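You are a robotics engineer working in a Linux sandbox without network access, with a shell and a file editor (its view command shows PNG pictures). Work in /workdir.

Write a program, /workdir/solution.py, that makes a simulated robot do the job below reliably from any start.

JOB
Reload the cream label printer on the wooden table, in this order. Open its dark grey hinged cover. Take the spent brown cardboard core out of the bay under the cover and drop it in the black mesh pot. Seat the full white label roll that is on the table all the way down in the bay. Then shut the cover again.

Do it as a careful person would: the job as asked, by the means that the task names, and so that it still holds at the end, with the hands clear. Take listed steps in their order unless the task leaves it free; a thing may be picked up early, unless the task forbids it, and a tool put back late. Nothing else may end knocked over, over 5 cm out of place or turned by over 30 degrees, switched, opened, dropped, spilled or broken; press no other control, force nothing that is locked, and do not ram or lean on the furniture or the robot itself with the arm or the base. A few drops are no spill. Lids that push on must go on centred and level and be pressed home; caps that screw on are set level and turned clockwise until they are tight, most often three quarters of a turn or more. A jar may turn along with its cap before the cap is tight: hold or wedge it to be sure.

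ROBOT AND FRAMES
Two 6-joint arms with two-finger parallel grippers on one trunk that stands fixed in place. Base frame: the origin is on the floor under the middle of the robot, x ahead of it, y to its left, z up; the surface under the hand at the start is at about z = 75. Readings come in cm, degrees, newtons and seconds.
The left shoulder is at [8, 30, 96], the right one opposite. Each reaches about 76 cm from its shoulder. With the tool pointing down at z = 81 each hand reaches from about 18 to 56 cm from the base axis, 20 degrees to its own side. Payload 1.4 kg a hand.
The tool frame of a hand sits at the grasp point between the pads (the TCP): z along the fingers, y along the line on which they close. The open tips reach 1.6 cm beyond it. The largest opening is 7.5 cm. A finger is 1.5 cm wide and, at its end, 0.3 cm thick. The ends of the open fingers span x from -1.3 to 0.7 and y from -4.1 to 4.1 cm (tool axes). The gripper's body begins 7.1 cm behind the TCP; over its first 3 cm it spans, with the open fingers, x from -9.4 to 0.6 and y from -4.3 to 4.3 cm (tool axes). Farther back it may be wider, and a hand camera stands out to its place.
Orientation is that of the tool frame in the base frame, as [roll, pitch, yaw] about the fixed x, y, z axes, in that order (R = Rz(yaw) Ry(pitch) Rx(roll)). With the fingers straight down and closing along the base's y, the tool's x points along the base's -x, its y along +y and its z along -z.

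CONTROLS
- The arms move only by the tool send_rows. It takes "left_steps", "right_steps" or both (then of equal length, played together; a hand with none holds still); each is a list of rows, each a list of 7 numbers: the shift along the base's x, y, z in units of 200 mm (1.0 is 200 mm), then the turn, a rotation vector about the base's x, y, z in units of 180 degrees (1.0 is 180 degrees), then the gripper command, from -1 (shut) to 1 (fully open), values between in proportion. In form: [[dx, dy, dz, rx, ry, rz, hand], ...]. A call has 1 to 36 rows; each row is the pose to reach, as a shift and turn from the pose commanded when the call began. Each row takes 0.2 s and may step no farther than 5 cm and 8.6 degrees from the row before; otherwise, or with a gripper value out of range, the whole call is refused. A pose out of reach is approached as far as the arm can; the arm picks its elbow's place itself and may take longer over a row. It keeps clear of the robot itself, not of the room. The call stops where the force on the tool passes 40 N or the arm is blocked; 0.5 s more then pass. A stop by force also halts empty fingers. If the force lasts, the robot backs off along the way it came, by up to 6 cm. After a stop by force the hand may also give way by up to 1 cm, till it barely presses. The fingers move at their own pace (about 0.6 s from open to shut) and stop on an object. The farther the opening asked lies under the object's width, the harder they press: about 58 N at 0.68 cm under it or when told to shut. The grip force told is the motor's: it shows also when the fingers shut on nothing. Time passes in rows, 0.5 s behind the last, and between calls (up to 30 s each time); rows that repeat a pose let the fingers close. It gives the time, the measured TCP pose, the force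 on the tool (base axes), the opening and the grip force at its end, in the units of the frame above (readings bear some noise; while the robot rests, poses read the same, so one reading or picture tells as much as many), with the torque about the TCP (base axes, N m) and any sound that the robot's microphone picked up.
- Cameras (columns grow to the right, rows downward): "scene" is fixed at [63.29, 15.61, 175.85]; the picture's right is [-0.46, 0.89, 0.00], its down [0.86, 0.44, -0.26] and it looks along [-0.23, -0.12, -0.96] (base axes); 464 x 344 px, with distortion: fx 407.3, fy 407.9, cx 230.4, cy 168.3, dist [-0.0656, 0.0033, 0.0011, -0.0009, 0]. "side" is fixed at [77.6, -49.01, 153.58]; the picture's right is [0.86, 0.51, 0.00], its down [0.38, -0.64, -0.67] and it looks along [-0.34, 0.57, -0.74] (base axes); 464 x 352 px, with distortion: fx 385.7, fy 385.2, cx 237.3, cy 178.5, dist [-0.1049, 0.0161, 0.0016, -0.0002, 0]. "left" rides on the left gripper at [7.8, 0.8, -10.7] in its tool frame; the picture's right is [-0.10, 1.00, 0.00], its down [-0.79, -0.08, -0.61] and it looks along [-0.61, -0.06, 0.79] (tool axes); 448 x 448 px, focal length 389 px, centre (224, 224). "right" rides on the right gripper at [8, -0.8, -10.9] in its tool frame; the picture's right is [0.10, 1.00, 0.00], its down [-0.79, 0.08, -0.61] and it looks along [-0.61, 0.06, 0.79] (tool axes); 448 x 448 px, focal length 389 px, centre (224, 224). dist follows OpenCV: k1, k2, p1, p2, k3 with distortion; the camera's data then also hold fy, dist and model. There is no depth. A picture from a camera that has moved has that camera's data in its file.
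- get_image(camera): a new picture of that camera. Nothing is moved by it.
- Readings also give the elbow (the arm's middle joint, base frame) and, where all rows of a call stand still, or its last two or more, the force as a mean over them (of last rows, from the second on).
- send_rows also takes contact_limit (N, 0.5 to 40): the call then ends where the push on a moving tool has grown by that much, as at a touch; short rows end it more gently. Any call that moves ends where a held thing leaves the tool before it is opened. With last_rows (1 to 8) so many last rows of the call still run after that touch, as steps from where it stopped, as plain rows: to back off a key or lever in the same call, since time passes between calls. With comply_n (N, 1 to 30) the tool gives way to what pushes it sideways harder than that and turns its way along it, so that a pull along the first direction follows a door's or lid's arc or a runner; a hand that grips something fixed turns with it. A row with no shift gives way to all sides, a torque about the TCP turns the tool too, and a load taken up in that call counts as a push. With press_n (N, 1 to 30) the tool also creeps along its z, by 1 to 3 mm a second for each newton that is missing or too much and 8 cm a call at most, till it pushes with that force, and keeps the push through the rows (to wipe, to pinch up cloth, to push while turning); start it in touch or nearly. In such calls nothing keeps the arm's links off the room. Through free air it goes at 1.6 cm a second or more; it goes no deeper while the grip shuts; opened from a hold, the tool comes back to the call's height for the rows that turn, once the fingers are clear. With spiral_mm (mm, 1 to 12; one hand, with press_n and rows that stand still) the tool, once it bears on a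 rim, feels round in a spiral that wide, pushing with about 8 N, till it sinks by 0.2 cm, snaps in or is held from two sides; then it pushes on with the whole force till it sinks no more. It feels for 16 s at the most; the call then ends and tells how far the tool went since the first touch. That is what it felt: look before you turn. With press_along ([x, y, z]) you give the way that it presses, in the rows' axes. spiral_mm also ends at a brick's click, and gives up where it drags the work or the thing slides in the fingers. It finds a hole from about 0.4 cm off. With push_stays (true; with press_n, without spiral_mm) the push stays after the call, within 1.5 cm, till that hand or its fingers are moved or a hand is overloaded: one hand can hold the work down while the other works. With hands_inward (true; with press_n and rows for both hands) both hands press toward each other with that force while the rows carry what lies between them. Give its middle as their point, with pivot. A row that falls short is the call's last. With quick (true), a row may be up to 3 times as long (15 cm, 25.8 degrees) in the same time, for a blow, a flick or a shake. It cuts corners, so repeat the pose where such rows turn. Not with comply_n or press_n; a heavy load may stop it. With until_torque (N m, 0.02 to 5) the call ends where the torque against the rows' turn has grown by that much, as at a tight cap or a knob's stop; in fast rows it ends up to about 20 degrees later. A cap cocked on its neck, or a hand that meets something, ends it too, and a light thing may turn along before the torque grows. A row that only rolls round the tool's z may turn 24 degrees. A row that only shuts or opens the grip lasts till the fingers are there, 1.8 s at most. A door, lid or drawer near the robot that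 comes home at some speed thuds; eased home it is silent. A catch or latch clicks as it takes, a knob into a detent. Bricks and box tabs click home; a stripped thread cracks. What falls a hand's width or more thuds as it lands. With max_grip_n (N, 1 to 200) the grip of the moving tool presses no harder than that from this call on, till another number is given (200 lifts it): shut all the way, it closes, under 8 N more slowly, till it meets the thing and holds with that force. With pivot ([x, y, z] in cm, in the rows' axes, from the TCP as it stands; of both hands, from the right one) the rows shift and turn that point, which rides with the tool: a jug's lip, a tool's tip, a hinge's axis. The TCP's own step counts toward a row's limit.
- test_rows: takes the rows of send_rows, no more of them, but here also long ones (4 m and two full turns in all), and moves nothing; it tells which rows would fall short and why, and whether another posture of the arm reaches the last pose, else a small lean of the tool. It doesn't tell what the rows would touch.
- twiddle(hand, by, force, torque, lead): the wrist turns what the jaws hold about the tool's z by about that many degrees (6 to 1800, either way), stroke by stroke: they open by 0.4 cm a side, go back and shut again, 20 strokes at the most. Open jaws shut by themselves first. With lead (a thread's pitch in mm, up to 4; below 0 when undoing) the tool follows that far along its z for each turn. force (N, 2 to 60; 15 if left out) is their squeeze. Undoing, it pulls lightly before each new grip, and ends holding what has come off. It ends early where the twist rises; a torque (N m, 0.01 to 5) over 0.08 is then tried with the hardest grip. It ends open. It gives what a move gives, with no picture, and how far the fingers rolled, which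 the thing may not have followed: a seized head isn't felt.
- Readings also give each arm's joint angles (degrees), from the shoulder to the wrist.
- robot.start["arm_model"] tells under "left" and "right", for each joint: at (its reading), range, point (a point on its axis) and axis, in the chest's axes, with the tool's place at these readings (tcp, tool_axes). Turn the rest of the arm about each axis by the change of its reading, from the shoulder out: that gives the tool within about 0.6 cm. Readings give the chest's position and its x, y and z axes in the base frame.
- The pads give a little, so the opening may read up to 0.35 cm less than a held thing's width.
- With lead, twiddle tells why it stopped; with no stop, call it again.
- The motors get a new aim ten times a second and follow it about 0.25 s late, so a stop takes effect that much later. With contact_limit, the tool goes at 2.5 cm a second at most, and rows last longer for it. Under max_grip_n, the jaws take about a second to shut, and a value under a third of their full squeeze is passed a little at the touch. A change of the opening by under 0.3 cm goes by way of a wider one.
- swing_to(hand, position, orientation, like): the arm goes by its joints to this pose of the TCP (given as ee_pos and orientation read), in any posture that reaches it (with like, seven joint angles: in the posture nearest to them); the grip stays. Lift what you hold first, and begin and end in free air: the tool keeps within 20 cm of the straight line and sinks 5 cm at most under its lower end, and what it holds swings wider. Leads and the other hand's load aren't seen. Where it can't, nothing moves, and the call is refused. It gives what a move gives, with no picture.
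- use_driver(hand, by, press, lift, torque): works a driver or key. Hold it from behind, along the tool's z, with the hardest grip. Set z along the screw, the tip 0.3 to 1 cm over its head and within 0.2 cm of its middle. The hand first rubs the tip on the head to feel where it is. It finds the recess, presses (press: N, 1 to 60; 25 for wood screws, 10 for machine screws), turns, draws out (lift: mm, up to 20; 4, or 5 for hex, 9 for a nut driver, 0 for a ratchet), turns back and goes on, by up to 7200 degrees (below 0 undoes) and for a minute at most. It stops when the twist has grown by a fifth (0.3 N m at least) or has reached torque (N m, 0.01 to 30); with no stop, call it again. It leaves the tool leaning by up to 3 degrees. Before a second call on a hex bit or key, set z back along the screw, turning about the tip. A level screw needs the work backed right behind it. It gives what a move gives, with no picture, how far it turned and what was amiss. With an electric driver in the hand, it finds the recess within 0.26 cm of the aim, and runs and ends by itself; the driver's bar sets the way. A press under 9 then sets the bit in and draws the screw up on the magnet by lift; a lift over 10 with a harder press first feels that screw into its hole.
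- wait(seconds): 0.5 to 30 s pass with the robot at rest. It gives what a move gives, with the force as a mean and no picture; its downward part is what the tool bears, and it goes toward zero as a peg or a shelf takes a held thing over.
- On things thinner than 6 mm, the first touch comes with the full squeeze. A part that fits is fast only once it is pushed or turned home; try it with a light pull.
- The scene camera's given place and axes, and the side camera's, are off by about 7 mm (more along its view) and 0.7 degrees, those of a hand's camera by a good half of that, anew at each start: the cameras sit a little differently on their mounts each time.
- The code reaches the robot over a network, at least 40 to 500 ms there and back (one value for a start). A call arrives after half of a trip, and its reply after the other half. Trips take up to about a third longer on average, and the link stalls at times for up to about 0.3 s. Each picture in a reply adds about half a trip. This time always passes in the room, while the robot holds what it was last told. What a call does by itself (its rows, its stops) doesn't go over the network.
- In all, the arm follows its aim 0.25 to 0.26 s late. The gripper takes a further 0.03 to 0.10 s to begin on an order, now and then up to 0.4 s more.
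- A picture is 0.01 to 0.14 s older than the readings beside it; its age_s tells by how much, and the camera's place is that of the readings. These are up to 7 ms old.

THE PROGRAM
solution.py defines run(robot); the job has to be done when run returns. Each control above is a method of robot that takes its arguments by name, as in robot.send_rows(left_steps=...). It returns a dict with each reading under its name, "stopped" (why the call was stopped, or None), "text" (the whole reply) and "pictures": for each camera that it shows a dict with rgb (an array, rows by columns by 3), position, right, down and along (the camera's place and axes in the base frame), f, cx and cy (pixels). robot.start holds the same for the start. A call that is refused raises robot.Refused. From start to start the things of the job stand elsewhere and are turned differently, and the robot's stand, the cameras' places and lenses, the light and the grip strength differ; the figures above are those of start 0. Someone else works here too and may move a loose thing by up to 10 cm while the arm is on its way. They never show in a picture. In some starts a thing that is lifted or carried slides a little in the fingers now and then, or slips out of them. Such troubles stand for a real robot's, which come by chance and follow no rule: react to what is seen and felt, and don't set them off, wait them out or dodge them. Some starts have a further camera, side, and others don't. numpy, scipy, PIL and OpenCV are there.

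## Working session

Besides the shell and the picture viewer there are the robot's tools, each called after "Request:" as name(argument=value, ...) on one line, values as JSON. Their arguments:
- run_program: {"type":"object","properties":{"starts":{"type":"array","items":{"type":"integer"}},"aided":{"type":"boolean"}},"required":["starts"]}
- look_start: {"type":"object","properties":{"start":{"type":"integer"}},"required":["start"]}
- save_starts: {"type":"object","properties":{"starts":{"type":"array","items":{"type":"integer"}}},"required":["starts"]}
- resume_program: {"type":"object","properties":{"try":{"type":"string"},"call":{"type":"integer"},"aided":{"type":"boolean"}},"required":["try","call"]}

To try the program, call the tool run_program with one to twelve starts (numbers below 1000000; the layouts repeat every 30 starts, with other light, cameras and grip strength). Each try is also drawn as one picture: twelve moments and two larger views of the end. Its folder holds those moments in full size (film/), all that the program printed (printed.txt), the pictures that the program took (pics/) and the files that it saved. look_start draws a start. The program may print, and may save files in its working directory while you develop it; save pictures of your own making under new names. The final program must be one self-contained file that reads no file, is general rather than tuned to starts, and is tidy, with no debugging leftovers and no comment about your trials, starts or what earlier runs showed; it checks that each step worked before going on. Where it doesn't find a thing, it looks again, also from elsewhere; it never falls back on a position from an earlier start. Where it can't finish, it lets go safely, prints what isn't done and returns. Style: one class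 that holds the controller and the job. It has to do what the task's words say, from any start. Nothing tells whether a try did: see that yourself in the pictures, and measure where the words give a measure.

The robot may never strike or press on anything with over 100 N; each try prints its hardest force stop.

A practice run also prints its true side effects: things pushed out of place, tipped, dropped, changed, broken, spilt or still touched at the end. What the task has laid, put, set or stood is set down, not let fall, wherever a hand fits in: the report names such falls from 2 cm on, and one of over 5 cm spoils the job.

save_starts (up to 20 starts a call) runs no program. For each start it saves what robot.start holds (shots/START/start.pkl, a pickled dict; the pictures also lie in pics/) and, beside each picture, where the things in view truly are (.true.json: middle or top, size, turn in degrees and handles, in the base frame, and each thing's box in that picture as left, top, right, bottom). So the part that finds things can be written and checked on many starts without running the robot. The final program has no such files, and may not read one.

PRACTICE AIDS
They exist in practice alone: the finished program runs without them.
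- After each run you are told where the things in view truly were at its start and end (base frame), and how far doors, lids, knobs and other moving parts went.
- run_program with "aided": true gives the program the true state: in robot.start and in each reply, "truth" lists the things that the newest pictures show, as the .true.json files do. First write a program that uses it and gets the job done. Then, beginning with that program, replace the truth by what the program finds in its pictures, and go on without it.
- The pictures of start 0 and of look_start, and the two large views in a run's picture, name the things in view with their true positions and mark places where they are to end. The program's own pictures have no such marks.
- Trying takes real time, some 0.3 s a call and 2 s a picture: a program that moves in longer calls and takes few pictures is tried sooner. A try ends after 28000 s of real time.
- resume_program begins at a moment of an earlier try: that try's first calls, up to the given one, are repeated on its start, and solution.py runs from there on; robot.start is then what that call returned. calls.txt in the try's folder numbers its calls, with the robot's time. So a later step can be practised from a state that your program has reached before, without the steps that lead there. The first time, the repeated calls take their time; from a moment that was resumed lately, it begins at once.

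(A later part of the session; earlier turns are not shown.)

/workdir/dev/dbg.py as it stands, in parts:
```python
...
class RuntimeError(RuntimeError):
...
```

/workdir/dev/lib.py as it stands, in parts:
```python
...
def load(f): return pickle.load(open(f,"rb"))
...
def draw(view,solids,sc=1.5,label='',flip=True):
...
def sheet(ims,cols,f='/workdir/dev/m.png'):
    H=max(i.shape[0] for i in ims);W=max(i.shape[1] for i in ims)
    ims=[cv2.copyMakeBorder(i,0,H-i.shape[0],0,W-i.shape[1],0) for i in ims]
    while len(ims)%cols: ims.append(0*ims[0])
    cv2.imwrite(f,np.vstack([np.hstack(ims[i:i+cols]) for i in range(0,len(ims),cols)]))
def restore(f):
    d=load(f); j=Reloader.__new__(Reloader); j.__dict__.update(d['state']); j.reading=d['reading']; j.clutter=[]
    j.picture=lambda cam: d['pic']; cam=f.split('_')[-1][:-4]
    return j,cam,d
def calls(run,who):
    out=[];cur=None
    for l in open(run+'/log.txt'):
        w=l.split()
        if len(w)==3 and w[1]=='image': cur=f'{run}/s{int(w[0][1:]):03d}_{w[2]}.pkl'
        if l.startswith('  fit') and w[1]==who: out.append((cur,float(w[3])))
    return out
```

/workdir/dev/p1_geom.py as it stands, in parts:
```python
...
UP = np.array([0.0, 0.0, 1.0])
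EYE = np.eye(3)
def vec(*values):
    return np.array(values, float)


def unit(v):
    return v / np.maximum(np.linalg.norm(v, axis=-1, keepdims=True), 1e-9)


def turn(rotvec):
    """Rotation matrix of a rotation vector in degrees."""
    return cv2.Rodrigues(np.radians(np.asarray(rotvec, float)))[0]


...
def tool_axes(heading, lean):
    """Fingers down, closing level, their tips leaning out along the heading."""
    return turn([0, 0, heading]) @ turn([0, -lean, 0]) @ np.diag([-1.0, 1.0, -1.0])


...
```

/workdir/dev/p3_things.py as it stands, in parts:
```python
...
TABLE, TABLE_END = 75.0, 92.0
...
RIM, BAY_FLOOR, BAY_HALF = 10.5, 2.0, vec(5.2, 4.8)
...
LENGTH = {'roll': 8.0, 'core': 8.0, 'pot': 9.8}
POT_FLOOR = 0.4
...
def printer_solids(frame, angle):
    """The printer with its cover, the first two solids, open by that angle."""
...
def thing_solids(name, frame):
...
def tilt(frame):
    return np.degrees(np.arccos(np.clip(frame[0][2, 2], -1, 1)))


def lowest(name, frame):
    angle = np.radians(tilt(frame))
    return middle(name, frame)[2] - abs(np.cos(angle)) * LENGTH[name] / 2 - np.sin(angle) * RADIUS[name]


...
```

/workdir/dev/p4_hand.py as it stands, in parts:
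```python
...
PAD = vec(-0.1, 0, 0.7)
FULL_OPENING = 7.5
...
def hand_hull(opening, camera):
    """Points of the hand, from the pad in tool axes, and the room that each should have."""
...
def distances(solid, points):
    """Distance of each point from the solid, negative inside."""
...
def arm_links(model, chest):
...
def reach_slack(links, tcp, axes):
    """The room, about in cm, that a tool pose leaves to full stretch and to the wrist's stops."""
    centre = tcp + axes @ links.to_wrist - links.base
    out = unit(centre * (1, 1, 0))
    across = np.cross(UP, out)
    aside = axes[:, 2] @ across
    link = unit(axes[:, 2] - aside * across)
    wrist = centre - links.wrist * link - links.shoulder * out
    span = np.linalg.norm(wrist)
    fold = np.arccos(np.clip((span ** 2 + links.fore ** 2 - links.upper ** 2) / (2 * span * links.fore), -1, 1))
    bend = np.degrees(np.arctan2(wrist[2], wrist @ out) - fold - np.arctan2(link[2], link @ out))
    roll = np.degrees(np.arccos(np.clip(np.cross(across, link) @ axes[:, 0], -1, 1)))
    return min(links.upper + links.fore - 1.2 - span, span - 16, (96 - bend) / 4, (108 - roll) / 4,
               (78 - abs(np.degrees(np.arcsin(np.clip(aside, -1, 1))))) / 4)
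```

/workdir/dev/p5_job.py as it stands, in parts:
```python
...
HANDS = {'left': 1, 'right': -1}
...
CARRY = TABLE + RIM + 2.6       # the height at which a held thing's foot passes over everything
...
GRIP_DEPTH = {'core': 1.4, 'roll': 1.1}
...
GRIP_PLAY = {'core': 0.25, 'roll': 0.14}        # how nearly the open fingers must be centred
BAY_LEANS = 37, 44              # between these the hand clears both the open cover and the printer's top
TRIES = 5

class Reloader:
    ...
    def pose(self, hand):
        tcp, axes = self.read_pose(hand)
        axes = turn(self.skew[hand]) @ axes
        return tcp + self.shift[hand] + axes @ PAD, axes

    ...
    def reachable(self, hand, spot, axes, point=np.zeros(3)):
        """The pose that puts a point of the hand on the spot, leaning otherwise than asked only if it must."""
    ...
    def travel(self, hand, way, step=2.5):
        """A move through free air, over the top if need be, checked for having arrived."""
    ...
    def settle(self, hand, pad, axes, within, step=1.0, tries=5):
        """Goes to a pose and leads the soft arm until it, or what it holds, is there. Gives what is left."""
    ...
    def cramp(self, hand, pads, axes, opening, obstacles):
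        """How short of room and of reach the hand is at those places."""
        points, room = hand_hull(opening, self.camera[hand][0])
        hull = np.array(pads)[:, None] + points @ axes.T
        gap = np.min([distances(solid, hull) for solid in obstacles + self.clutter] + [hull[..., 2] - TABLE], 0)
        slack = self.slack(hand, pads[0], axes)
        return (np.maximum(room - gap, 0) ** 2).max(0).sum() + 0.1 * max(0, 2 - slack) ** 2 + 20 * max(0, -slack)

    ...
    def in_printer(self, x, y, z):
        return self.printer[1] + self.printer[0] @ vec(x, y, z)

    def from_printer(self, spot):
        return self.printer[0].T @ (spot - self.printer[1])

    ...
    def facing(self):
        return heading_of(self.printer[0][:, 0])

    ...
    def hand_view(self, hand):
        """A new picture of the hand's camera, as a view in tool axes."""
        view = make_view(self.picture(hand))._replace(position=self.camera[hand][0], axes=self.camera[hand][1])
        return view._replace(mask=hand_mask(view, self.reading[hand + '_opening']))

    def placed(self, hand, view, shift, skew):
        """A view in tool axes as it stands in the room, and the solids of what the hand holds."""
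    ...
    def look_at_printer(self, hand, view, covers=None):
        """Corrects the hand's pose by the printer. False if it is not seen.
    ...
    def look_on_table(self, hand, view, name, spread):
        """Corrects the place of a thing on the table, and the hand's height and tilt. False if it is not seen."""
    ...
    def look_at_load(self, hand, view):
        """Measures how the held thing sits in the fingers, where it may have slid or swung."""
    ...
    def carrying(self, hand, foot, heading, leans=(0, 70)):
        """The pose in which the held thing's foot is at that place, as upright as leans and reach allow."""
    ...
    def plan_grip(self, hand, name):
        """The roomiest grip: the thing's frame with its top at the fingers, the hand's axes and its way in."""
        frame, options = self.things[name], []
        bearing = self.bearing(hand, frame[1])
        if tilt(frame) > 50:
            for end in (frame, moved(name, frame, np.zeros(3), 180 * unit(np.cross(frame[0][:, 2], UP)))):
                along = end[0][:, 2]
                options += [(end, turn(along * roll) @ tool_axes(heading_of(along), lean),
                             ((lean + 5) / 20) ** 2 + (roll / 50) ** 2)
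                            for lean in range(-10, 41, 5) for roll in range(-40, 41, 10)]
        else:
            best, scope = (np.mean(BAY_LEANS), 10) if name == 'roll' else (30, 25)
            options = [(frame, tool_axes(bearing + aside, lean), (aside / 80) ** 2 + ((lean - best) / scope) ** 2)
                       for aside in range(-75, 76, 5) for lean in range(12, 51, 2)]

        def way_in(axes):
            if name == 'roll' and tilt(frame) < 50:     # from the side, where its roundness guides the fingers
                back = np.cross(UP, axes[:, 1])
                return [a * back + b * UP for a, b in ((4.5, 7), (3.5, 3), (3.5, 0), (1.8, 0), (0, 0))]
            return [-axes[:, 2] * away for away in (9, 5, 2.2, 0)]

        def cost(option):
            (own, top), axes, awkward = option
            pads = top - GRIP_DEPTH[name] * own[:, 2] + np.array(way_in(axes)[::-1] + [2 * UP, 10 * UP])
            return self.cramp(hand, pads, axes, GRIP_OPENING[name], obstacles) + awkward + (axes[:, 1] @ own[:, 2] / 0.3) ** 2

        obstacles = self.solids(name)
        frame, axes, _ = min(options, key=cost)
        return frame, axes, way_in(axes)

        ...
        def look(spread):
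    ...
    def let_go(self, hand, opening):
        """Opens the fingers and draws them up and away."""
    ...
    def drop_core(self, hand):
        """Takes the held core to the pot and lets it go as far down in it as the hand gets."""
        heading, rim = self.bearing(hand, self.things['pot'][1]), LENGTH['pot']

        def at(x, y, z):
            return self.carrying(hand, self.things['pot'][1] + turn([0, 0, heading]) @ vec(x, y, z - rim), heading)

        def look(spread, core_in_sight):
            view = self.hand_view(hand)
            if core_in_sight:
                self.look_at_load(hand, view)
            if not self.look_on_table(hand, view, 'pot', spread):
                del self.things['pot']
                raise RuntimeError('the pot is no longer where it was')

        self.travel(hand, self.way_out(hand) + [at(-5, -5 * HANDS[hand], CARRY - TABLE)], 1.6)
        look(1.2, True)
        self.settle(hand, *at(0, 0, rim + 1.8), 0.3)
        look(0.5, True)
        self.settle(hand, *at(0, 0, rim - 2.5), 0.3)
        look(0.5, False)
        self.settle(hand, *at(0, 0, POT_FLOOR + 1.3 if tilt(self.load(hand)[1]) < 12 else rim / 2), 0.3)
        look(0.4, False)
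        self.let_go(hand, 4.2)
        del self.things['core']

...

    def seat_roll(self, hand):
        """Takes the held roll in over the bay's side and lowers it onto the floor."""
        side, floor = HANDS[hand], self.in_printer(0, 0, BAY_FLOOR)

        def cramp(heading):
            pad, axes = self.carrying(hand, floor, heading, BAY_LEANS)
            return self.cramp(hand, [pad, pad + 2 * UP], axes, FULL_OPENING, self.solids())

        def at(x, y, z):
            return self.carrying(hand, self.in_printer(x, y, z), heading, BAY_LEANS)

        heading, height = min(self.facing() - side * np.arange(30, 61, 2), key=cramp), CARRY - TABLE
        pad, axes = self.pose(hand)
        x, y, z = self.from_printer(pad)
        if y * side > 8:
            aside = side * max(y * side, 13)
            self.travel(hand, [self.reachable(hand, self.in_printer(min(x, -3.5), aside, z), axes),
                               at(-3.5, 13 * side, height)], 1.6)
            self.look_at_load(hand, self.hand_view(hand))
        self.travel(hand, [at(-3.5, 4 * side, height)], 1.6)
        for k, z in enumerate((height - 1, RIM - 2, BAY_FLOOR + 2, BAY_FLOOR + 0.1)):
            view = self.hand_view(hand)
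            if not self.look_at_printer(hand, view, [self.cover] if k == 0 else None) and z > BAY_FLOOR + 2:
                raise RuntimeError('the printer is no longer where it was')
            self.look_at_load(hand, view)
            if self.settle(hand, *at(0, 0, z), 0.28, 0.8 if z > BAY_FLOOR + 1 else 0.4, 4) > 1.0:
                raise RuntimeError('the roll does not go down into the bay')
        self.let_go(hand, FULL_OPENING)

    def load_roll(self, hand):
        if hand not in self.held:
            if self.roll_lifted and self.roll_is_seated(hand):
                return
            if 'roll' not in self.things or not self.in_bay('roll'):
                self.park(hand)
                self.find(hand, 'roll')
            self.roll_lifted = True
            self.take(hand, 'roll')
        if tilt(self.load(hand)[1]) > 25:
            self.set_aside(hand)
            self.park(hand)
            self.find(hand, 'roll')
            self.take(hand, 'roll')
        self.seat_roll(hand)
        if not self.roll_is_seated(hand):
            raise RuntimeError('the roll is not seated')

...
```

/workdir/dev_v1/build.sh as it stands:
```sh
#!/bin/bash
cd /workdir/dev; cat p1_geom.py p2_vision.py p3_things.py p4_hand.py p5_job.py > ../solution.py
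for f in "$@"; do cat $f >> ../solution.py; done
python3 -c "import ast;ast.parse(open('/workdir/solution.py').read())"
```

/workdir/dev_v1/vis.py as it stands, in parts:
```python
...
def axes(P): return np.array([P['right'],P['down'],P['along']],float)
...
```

```bash
cd /workdir/runs; grep -n "drop_core" -B1 -A3 013_start555023/log.txt | cut -c1-210 | head -60; python3 ../dev/summ2.py 013_*
```

```text
81-  fit020 look_at_load seen 0.91 n 65 cov 0.91 x [-0.33 -0.01 -0.04  0.13 -0.74 -0.11] dx [-0.33 -0.01 -0.04  0.13 -0.74 -0.11]
82:c58 t97.3 r drop_core/travel n17 [51.52, -14.18, 95.16] [-179.1, 36.6, -168.4] F [1.4, 0.3, -0.4] o 2.82 27.1 q4 87.3 lag [0.  0.  0.8]
83-c59 image right
84-  fit021 look_at_load seen 0.90 n 65 cov 0.90 x [ 0.02 -0.01 -0.02  0.06  0.09 -0.04] dx [ 0.02 -0.01 -0.02  0.06  0.09 -0.04]
85-  fit022 look_on_table seen 0.98 n 49 cov 0.98 x [ 0.22 -0.42 -0.    0.16 -0.98 -0.29] dx [ 0.22 -0.42 -0.    0.16 -0.98 -0.29]
86:c60 t100.4 r drop_core/settle n9 [57.46, -18.24, 94.13] [179.1, 37.4, -170.3] F [-5.3, -1.8, -0.7] o 2.82 27.7 q4 75.2 lag [0.  0.  0.8]
87:c61 t101.4 r drop_core/settle n2 [57.56, -18.32, 93.59] [179.1, 37.1, -170.2] F [-3.0, 0.1, 0.9] o 2.82 27.6 q4 75.2 lag [ 0.13 -0.09  0.07]
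88:c62 t102.4 r drop_core/settle n2 [57.76, -18.29, 93.53] [179.1, 37.6, -170.2] F [0.0, 0.3, 1.8] o 2.82 28.1 q4 75.6 lag [ 0.19 -0.11 -0.28]
89:c63 t103.5 r drop_core/settle n2 [57.77, -18.4, 93.16] [179.1, 37.4, -170.3] F [0.2, 0.5, 1.8] o 2.82 27.5 q4 76.0 lag [ 0.1  -0.17 -0.6 ]
90-c64 image right
91-  fit023 look_at_load seen 0.94 n 65 cov 0.94 x [-0.01  0.01  0.    0.08 -0.03 -0.06] dx [-0.01  0.01  0.    0.08 -0.03 -0.06]
92-  fit024 look_on_table seen 1.00 n 31 cov 1.00 x [-0.3   0.12  0.   -0.02  0.14 -0.22] dx [-0.3   0.12  0.   -0.02  0.14 -0.22]
93:c65 t105.9 r drop_core/settle n6 [57.32, -18.38, 88.69] [179.3, 37.1, -170.1] F [0.2, -0.6, 1.8] o 2.82 27.1 q4 84.0 lag [ 0.1  -0.17 -0.6 ]
94-c66 image right
95-  fit025 look_on_table seen 0.78 n 64 cov 0.78 x [ 0.09  0.26 -0.    0.17  0.09  0.71] dx [ 0.09  0.26 -0.    0.17  0.09  0.71]
96:c67 t108.2 r drop_core/settle n7 [57.87, -18.13, 83.2] [179.6, 38.0, -170.0] F [2.0, 0.4, 1.9] o 2.76 24.7 q4 89.2 lag [ 0.1  -0.17 -0.6 ]
97:c68 t109.3 r drop_core/settle n2 [57.87, -17.94, 83.01] [179.7, 38.7, -169.8] F [3.1, 0.8, 2.1] o 2.76 24.9 q4 90.2 lag [-0.22 -0.07 -0.72]
98:c69 t110.3 r drop_core/settle n2 [57.74, -17.94, 82.88] [179.7, 39.1, -169.8] F [4.3, 0.6, 1.9] o 2.76 25.1 q4 91.3 lag [-0.57 -0.11 -0.71]
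99:c70 t111.3 r drop_core/settle n2 [57.49, -17.97, 82.93] [179.7, 39.1, -169.7] F [5.0, 1.2, -0.8] o 2.76 24.5 q4 92.1 lag [-0.85 -0.16 -0.62]
100-c71 image right
101-  fit026 look_on_table seen 0.86 n 71 cov 0.86 x [-0.12  0.04 -0.   -0.23  0.25 -0.13] dx [-0.12  0.04 -0.   -0.23  0.25 -0.13]
102-c72 t112.8 r let_go/set_opening n2 [57.68, -17.9, 83.1] [179.6, 39.7, -169.8] F [4.2, 1.7, 0.5] o 4.16 0.0 q4 92.1 lag [-0.85 -0.16 -0.62]
103:c73 t115.7 r drop_core/let_go n11 [55.32, -18.48, 87.4] [179.6, 39.1, -169.7] F [0.8, -0.2, -2.0] o 4.16 0.0 q4 95.4 lag [-0.85 -0.16 -0.62]
104-  GAP True look_in_pot start 0.41 min 0.41 end 3.00 solid,pose,point (np.int64(16), np.int64(0), np.int64(11))
105-c74 t117.3 r look_in_pot/travel n5 [56.26, -18.19, 90.61] [-179.8, 17.7, -169.3] F [-6.0, -0.9, -1.5] o 4.16 0.0 q4 40.7 lag [0. 0. 0.]
106-c75 image right
013_start1219 maxF (10.4, '105', 'seat_roll/settle') low 28able:0.43 29able:0.47 30able:0.43 31able:0.43 32able:0.47 33able:0.43 34able:0.43 53load:0.65 54load:0.29 55load:0.66
    o2.83
    o7.24
013_start123442 maxF (17.0, '159', 'seat_roll/settle') low 41nter:0.28 42nter:0.32 43nter:0.34 51nter:0.26 52nter:0.28 53nter:0.27 61nter:0.27 62nter:0.30 63nter:0.32 71nter:0.26 72nter:0.22 73nter:0.28
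    o2.81
    o7.16
    TROUBLE the roll does not go down into the bay
    TROUBLE the roll does not go down into the bay
    TROUBLE the roll does not go down into the bay
    TROUBLE the roll does not go down into the bay
    TROUBLE the roll does not go down into the bay
013_start318 maxF (14.3, '39', 'sight_printer/travel') low
    o2.83
    o7.18
013_start4520 maxF (12.6, '36', 'sight_printer/travel') low
    o2.85
    o7.25
013_start555023 maxF (12.4, '29', 'push_cover_open/settle') low
    o2.82
    o7.2
013_start77781 maxF (10.0, '67', 'look_in_pot/travel') low 10able:0.43 30able:0.35 48load:0.27 49load:0.34
    o2.83
    o7.14
```

```bash
cd /workdir/dev; cat > t13.py <<'E'
exec(open('lib.py').read())
st=load('/workdir/shots/0/start.pkl'); L=arm_links(st['arm_model']['left'],np.array(st['chest position'])); print(L)
def q4(tcp,axes):
    centre = tcp + axes @ L.to_wrist - L.base; out = unit(centre * (1, 1, 0)); across = np.cross(UP, out)
    link = unit(axes[:, 2] - (axes[:, 2] @ across) * across); span=np.linalg.norm(centre - L.wrist * link - L.shoulder * out)
    return L.upper+L.fore-span
pts,room=hand_hull(7.5,vec(7.8,.8,-10.7))
for bay in [(58.2,-2)]:
  pr=(EYE,vec(*bay,75)); so=printer_solids(pr,102)
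  for z in (83.9,90.5):
    print(bay,z,'heading ->',list(range(-25,-66,-5)))
    for lean in range(36,58,3):
        row=''
        for h in range(-25,-66,-5):
            ax=tool_axes(h,lean); pad=vec(*bay,z); D=np.min([distances(s,pad+pts@ax.T) for s in so],0)-room
            k=np.r_[6:11,17:29]
            row+=f' {q4(pad-ax@PAD,ax):4.1f}/{D[k].min():4.1f}:{k[D[k].argmin()]:<2d}'
        print(lean,row)
for m in (1.2,2,2.5,3,4): print(m,2*np.degrees(np.arccos(1-m/(L.upper+L.fore))))
E
python3 t13.py; cd ../runs; for d in 01[01]_*; do echo $d $(grep -m1 "TRUTH label printer ((" $d/log.txt | cut -c25-45) $(grep "seat_roll/settle" $d/log.txt | sed 's/.*q4 \([0-9.]*\).*/\1/' | sort -n | head -1) $(grep "core/settle\|take.*/settle" $d/log.txt | sed 's/.*q4 \([0-9.]*\).*/\1/' | sort -n | head -1); done
```

```text
Links(base=array([ 6., 30., 96.]), shoulder=np.float64(2.000024999843752), upper=np.float64(26.39906627136649), fore=np.float64(25.227841762624088), wrist=np.float64(7.402847756240997), to_wrist=array([ -4.41,   0.  , -16.62]))
(58.2, -2) 83.9 heading -> [-25, -30, -35, -40, -45, -50, -55, -60, -65]
36   2.3/-0.6:27  2.3/-0.4:27  2.3/-0.3:27  2.2/-0.2:10  2.0/-0.5:10  1.7/-0.7:10  1.4/-0.8:10  0.9/-0.9:10  0.4/-0.9:10
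39   3.5/-1.1:27  3.6/-1.1:27  3.6/-1.0:27  3.5/-0.6:27  3.2/-0.1:6   2.9/-0.2:10  2.5/-0.4:10  2.0/-0.6:10  1.5/-0.6:10
42   4.7/-1.8:27  4.8/-1.8:27  4.8/-1.6:27  4.7/-1.0:27  4.5/-0.3:27  4.1/-0.2:6   3.7/-0.2:6   3.1/-0.2:6   2.5/-0.4:10
45   6.0/-2.5:27  6.0/-2.5:27  6.0/-2.1:27  5.9/-1.3:27  5.6/-0.5:27  5.3/-0.4:6   4.8/-0.4:6   4.2/-0.4:6   3.5/-0.4:6 
48   7.1/-3.2:27  7.2/-3.2:27  7.2/-2.3:27  7.1/-1.4:27  6.8/-0.6:27  6.4/-0.6:6   5.9/-0.6:6   5.3/-0.6:6   4.5/-0.6:6 
51   8.3/-4.0:27  8.4/-3.3:27  8.3/-2.3:27  8.2/-1.4:27  7.9/-0.8:6   7.5/-0.8:6   7.0/-0.8:6   6.3/-0.8:6   5.5/-0.8:6 
54   9.3/-4.3:27  9.4/-3.3:27  9.4/-2.3:27  9.3/-1.4:27  9.0/-1.0:6   8.5/-1.0:6   8.0/-1.0:6   7.3/-1.0:6   6.4/-1.0:6 
57  10.4/-4.3:27 10.5/-3.3:27 10.5/-2.3:27 10.3/-1.4:27 10.0/-1.1:6   9.5/-1.1:6   8.9/-1.1:6   8.2/-1.1:6   7.3/-1.1:6 
(58.2, -2) 90.5 heading -> [-25, -30, -35, -40, -45, -50, -55, -60, -65]
36   0.5/ 3.2:10  0.5/ 3.0:10  0.5/ 2.7:9   0.4/ 2.4:9   0.2/ 2.1:9  -0.1/ 1.8:9  -0.4/ 1.6:9  -0.9/ 1.4:9  -1.4/ 1.3:9 
39   1.7/ 3.7:10  1.8/ 3.4:10  1.8/ 3.1:9   1.7/ 2.7:9   1.5/ 2.4:9   1.2/ 2.1:9   0.8/ 1.8:9   0.3/ 1.6:9  -0.3/ 1.5:9 
42   3.0/ 4.2:10  3.1/ 3.9:10  3.1/ 3.5:9   3.0/ 3.1:9   2.7/ 2.7:9   2.4/ 2.4:9   2.0/ 2.1:9   1.4/ 1.8:9   0.8/ 1.6:9 
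45   4.3/ 3.8:27  4.4/ 4.0:27  4.4/ 3.8:9   4.2/ 3.4:9   4.0/ 3.0:9   3.6/ 2.6:9   3.1/ 2.3:9   2.6/ 2.1:9   1.9/ 1.8:9 
48   5.5/ 3.2:27  5.6/ 3.3:27  5.6/ 3.4:27  5.5/ 3.6:27  5.2/ 3.3:9   4.8/ 2.9:9   4.3/ 2.6:9   3.7/ 2.3:9   2.9/ 2.0:9 
51   6.7/ 2.5:27  6.8/ 2.6:27  6.8/ 2.7:27  6.7/ 3.0:27  6.4/ 3.3:27  6.0/ 3.2:9   5.4/ 2.8:9   4.8/ 2.5:9   4.0/ 2.1:8 
54   7.9/ 1.8:27  8.0/ 1.9:27  8.0/ 2.0:27  7.8/ 2.3:27  7.5/ 2.6:27  7.1/ 3.0:27  6.5/ 3.0:9   5.8/ 2.7:9   5.0/ 2.2:8 
57   9.1/ 1.1:27  9.2/ 1.2:27  9.1/ 1.3:27  9.0/ 1.6:27  8.7/ 2.0:27  8.2/ 2.4:27  7.6/ 2.9:27  6.9/ 2.9:9   6.0/ 2.2:8 
1.2 24.755118879471386
2 32.00049232535128
2.5 35.80699520547529
3 39.25690065585424
4 45.405067357164285
010_start1 r ((45.2, 8.0, 80.2), 45.3
010_start2 r ((45.2, 3.0, 80.2), 51.0
010_start3 r ((45.2, 3.0, 80.2), 52.4
010_start4 r ((40.2, 3.0, 80.2), 69.6
010_start5 r ((50.2, 3.0, 80.2), 43.8
010_start6 r ((45.2, 3.0, 80.2), 50.0
011_start10 r ((50.2, -2.0, 80.2) 48.3
011_start11 r ((45.2, -2.0, 80.2) 56.8
011_start12 r ((45.2, -2.0, 80.2) 63.3
011_start13 r ((40.2, 8.0, 80.2), 51.5
011_start14 r ((40.2, -2.0, 80.2) 73.8
011_start15 r ((40.2, 8.0, 80.2), 55.8
011_start16 r ((40.2, 3.0, 80.2), 68.5
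011_start7 r ((50.2, 3.0, 80.2), 44.1
011_start8 r ((45.2, -2.0, 80.2) 53.8
011_start9 r ((40.2, 3.0, 80.2), 70.8
```

```bash
cd /workdir/dev; cat > t14.py <<'E'
exec(open('lib.py').read())
ims=[]
for run in sorted(glob.glob('../runs/013_*')):
    fs=[a for a,b in calls(run,'look_on_table') if 'right' in a]
    j,cam,d=restore(fs[3]); pad,ax=j.pose(cam); n,fr=j.load(cam)
    pts,room=hand_hull(4.2,j.camera[cam][0]); top=j.things['pot'][1]; H=pad+pts@ax.T
    print(run,'shift',j.shift[cam],'skew',j.skew[cam],'pad-top',pad-top,'foot',round(lowest(n,fr),2),'held',j.held[cam][1][1],'tilt',round(tilt(fr),1),'lean',round(np.degrees(np.arccos(-ax[2,2])),1),j.reading['right_ft_force'])
    if '555' in run or '318' in run:
        for f in fs[2:5]:
            j,cam,d=restore(f); v=j.hand_view(cam); j.look_on_table(cam,v,'pot',.5); vv,ld=j.placed(cam,v,j.shift[cam],j.skew[cam]); ims.append(draw(vv,thing_solids('pot',j.things['pot'])+ld,1.2))
sheet(ims,3)
E
python3 t14.py
```

```text
../runs/013_start1219 shift [-1.32 -1.95 -0.75] skew [ 0.35  4.82 -1.12] pad-top [ 0.51  0.16 -1.57] foot 76.69 held [-0.48 -0.04 -0.78] tilt 0.4 lean 30.3 [-0.6, -0.3, 0.8]
../runs/013_start123442 shift [-0.61 -0.32 -0.13] skew [ 2.35  2.41 -5.63] pad-top [ 0.26  0.1  -1.95] foot 76.69 held [-0.99 -0.03 -0.93] tilt 0.6 lean 31.8 [-0.1, 1.0, 0.9]
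../runs/013_start318 shift [ 1.21 -0.72 -0.47] skew [-3.54  1.56  2.27] pad-top [-0.09  0.09 -1.61] foot 76.76 held [-1.21 -0.02 -0.45] tilt 0.5 lean 35.9 [0.5, 0.9, 1.8]
../runs/013_start4520 shift [-0.99  1.59  0.6 ] skew [-1.82 -2.22  0.61] pad-top [ 0.52 -0.15 -1.25] foot 76.82 held [-0.53  0.05 -0.55] tilt 0.5 lean 32.6 [-0.5, -0.6, 0.4]
../runs/013_start555023 shift [ 0.45 -0.72  0.39] skew [ 0.08 -1.05  1.94] pad-top [-0.16 -0.02 -1.95] foot 76.57 held [-1.36  0.01 -0.54] tilt 1.7 lean 40.1 [5.0, 1.2, -0.8]
../runs/013_start77781 shift [-1.18 -1.19 -0.37] skew [-1.01  3.13 -2.22] pad-top [-0.08  0.1  -1.5 ] foot 76.71 held [-0.93 -0.02 -0.47] tilt 0.5 lean 30.0 [-0.4, 0.1, 1.1]
```

View /workdir/dev/m.png

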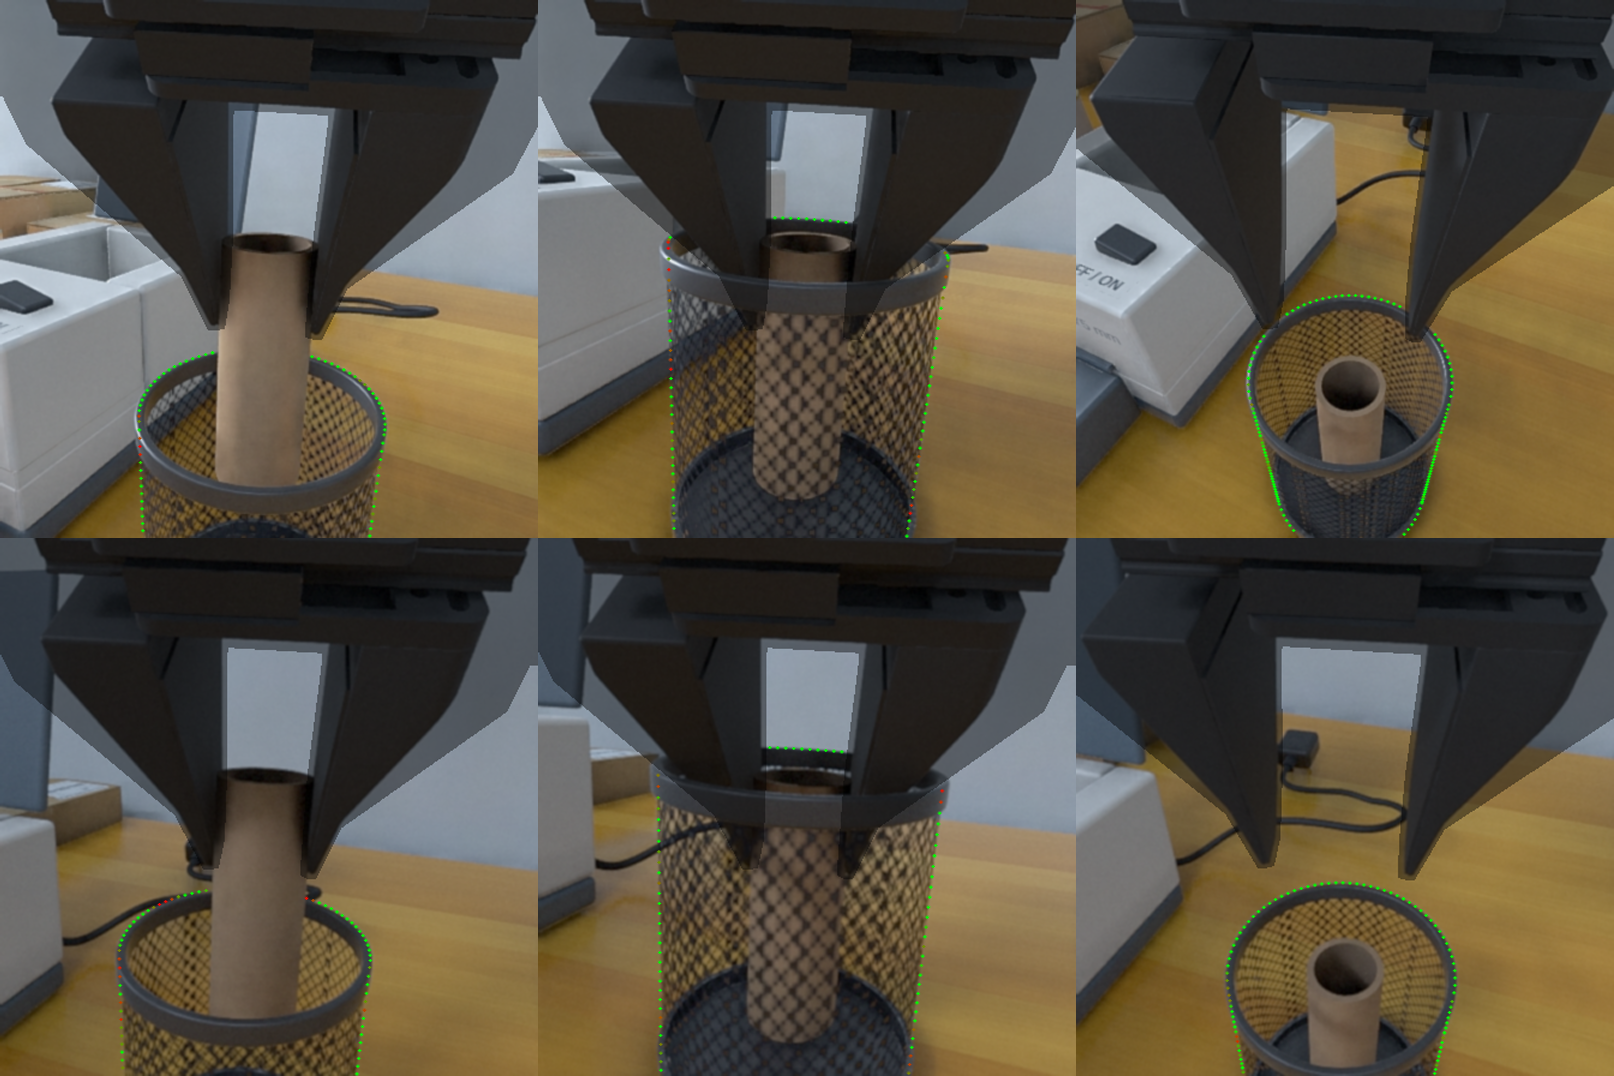

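```bash
cd /workdir/dev; python3 - <<'E'
s=open('p4_hand.py').read()
s=s.replace("links.fore - 1.2 - span","links.fore - 3 - span")
s=s.replace('''leaves to full stretch and to the wrist's stops."""''','''leaves to a stretch that is still steady, and to the wrist's stops."""''')
open('p4_hand.py','w').write(s)
s=open('p5_job.py').read()
s=s.replace("BAY_LEANS = 37, 44              # between these the hand clears both the open cover and the printer's top\n","")
s=s.replace("""            return self.carrying(hand, self.things['pot'][1] + turn([0, 0, heading]) @ vec(x, y, z - rim), heading)
""","""            foot = self.things['pot'][1] + turn([0, 0, heading]) @ vec(x, y, z - rim)
            return self.carrying(hand, foot, heading, (0, 34))
""")
s=s.replace("""        self.settle(hand, *at(0, 0, POT_FLOOR + 1.3 if tilt(self.load(hand)[1]) < 12 else rim / 2), 0.3)
        look(0.4, False)
        self.let_go(hand, 4.2)
""","""        pad, axes = at(0.4, 0, POT_FLOOR + 0.8 if tilt(self.load(hand)[1]) < 15 else rim / 2)
        self.settle(hand, vec(*pad[:2], max(pad[2], TABLE + rim - 1.4)), axes, 0.3, tries=3)
        look(0.4, False)
        self.let_go(hand, 3.8)
""")
s=s.replace("best, scope = (np.mean(BAY_LEANS), 10) if name == 'roll' else (30, 25)","best, scope = (self.plan_seating(hand)[1], 10) if name == 'roll' else (30, 25)")
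s=s.replace("for lean in range(12, 51, 2)]","for lean in range(12, 53, 2)]")
a=s.index("    def seat_roll("); b=s.index("    def load_roll(")
s=s[:a]+'''    def plan_seating(self, hand):
        """The heading and lean with which the hand has the most room and reach to lower the roll into the bay."""
        seated = self.in_printer(0, 0, BAY_FLOOR + LENGTH['roll'] - GRIP_DEPTH['roll'] + 0.3)
        printer = printer_solids(self.printer, self.cover)
        return min(((self.facing() - HANDS[hand] * aside, lean) for aside in range(36, 61, 2) for lean in range(36, 51)),
                   key=lambda way: self.cramp(hand, [seated + 6 * UP, seated], tool_axes(*way), FULL_OPENING, printer))

    def seat_roll(self, hand):
        """Takes the held roll in over the bay's side and lowers it onto the floor."""
        side, (heading, lean), height = HANDS[hand], self.plan_seating(hand), CARRY - TABLE

        def at(x, y, z):
            return self.carrying(hand, self.in_printer(x, y, z), heading, (lean - 3, lean + 3))

        pad, axes = self.pose(hand)
        x, y, z = self.from_printer(pad)
        if y * side > 8:
            aside = side * max(y * side, 13)
            self.travel(hand, [self.reachable(hand, self.in_printer(min(x, -3.5), aside, z), axes),
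                               at(-3.5, 13 * side, height)], 1.6)
            self.look_at_load(hand, self.hand_view(hand))
        self.travel(hand, [at(-3.5, 4 * side, height)], 1.6)
        for z in (height - 1, RIM - 2, BAY_FLOOR + 2):
            view = self.hand_view(hand)
            if not self.look_at_printer(hand, view, [self.cover] if z > RIM else None):
                raise RuntimeError('the printer is no longer where it was')
            self.look_at_load(hand, view)
            if self.settle(hand, *at(0, 0, z), 0.28, 0.8, 4) > 1.0:
                raise RuntimeError('the roll does not go down into the bay')
        self.look_at_printer(hand, self.hand_view(hand))
        self.settle(hand, *at(0, 0, BAY_FLOOR + 0.25), 0.28, 0.4, 3)
        self.let_go(hand, FULL_OPENING)

'''+s[b:]
open('p5_job.py','w').write(s)
E
./build.sh dbg.py; cd ../runs; grep -h look_at_load 013*/log.txt | awk '{m=0; s=$0; sub(/.*dx \[/,"",s); sub(/\]/,"",s); split(s,a," "); if ((a[1]^2+a[3]^2>0.25 || a[5]^2>9) && $4>.58) print}' | cut -c1-150; grep -h "shut_cover" 013_start318/log.txt | cut -c1-250
```

```text
  fit052 look_at_load seen 0.71 n 96 cov 0.69 x [ 0.45 -0.   -0.3   0.01 11.61  0.01] dx [ 0.45 -0.   -0.3   0.01 11.61  0.01]
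  fit053 look_at_load seen 0.65 n 66 cov 0.65 x [ 0.44  0.05  0.86 -0.35  1.86  0.44] dx [ 0.44  0.05  0.86 -0.35  1.86  0.44]
  fit055 look_at_load seen 0.66 n 66 cov 0.66 x [  0.03   0.06   1.62  -0.26 -15.94   0.47] dx [  0.03   0.06   1.62  -0.26 -15.94   0.47]
  fit046 look_at_load seen 0.75 n 97 cov 0.69 x [ 0.4  -0.01 -0.26  0.05 11.51 -0.02] dx [ 0.4  -0.01 -0.26  0.05 11.51 -0.02]
  fit047 look_at_load seen 0.75 n 95 cov 0.69 x [ -0.42   0.01   0.45  -0.05 -12.1    0.05] dx [ -0.42   0.01   0.45  -0.05 -12.1    0.05]
c123 t209.3 l shut_cover/set_opening n2 [50.14, 9.04, 95.4] [-179.9, 30.9, 148.4] F [-5.4, 1.9, -1.8] o 0.38 0.1 q4 75.3 lag [0. 0. 0.]
c124 t213.9 l shut_cover/travel n19 [70.7, 13.86, 94.79] [176.4, 80.1, 109.7] F [-9.4, 0.0, -0.7] o 0.38 0.0 q4 38.8 lag [0. 0. 0.]
c125 t215.1 l shut_cover/settle n2 [70.7, 13.86, 94.79] [176.3, 80.1, 109.7] F [-9.1, 1.1, 0.1] o 0.38 0.0 q4 38.8 lag [0. 0. 0.]
c126 t216.2 l shut_cover/settle n2 [70.72, 13.65, 94.33] [177.2, 80.1, 110.4] F [-7.4, 0.4, 0.7] o 0.38 0.1 q4 38.7 lag [-0.01 -0.24 -0.4 ]
c127 t222.8 l <module>/shut_cover n29 [55.77, 7.69, 90.13] [179.4, 37.6, 128.8] F [-2.9, 1.8, 0.0] o 0.38 0.0 q4 70.3 lag [-0.01 -0.24 -0.4 ]
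c128 t225.9 l <module>/shut_cover n12 [55.33, 7.73, 88.15] [179.7, 35.8, 132.3] F [3.9, -1.0, 3.5] o 0.38 0.0 q4 73.1 lag [-0.01 -0.24 -0.4 ] heard: click
  GAP True shut_cover start 0.29 min 0.29 end 4.53 solid,pose,point (np.int64(3), np.int64(0), np.int64(0))
c129 t228.1 l shut_cover/travel n7 [54.87, 8.02, 91.23] [-179.4, 34.3, 133.0] F [-1.6, 1.1, -2.0] o 0.38 0.1 q4 67.2 lag [0. 0. 0.]
c130 t229.6 l shut_cover/set_opening n2 [54.9, 8.02, 91.5] [-179.4, 34.4, 132.9] F [-1.0, 1.2, -2.5] o 7.5 0.0 q4 66.6 lag [0. 0. 0.]
```

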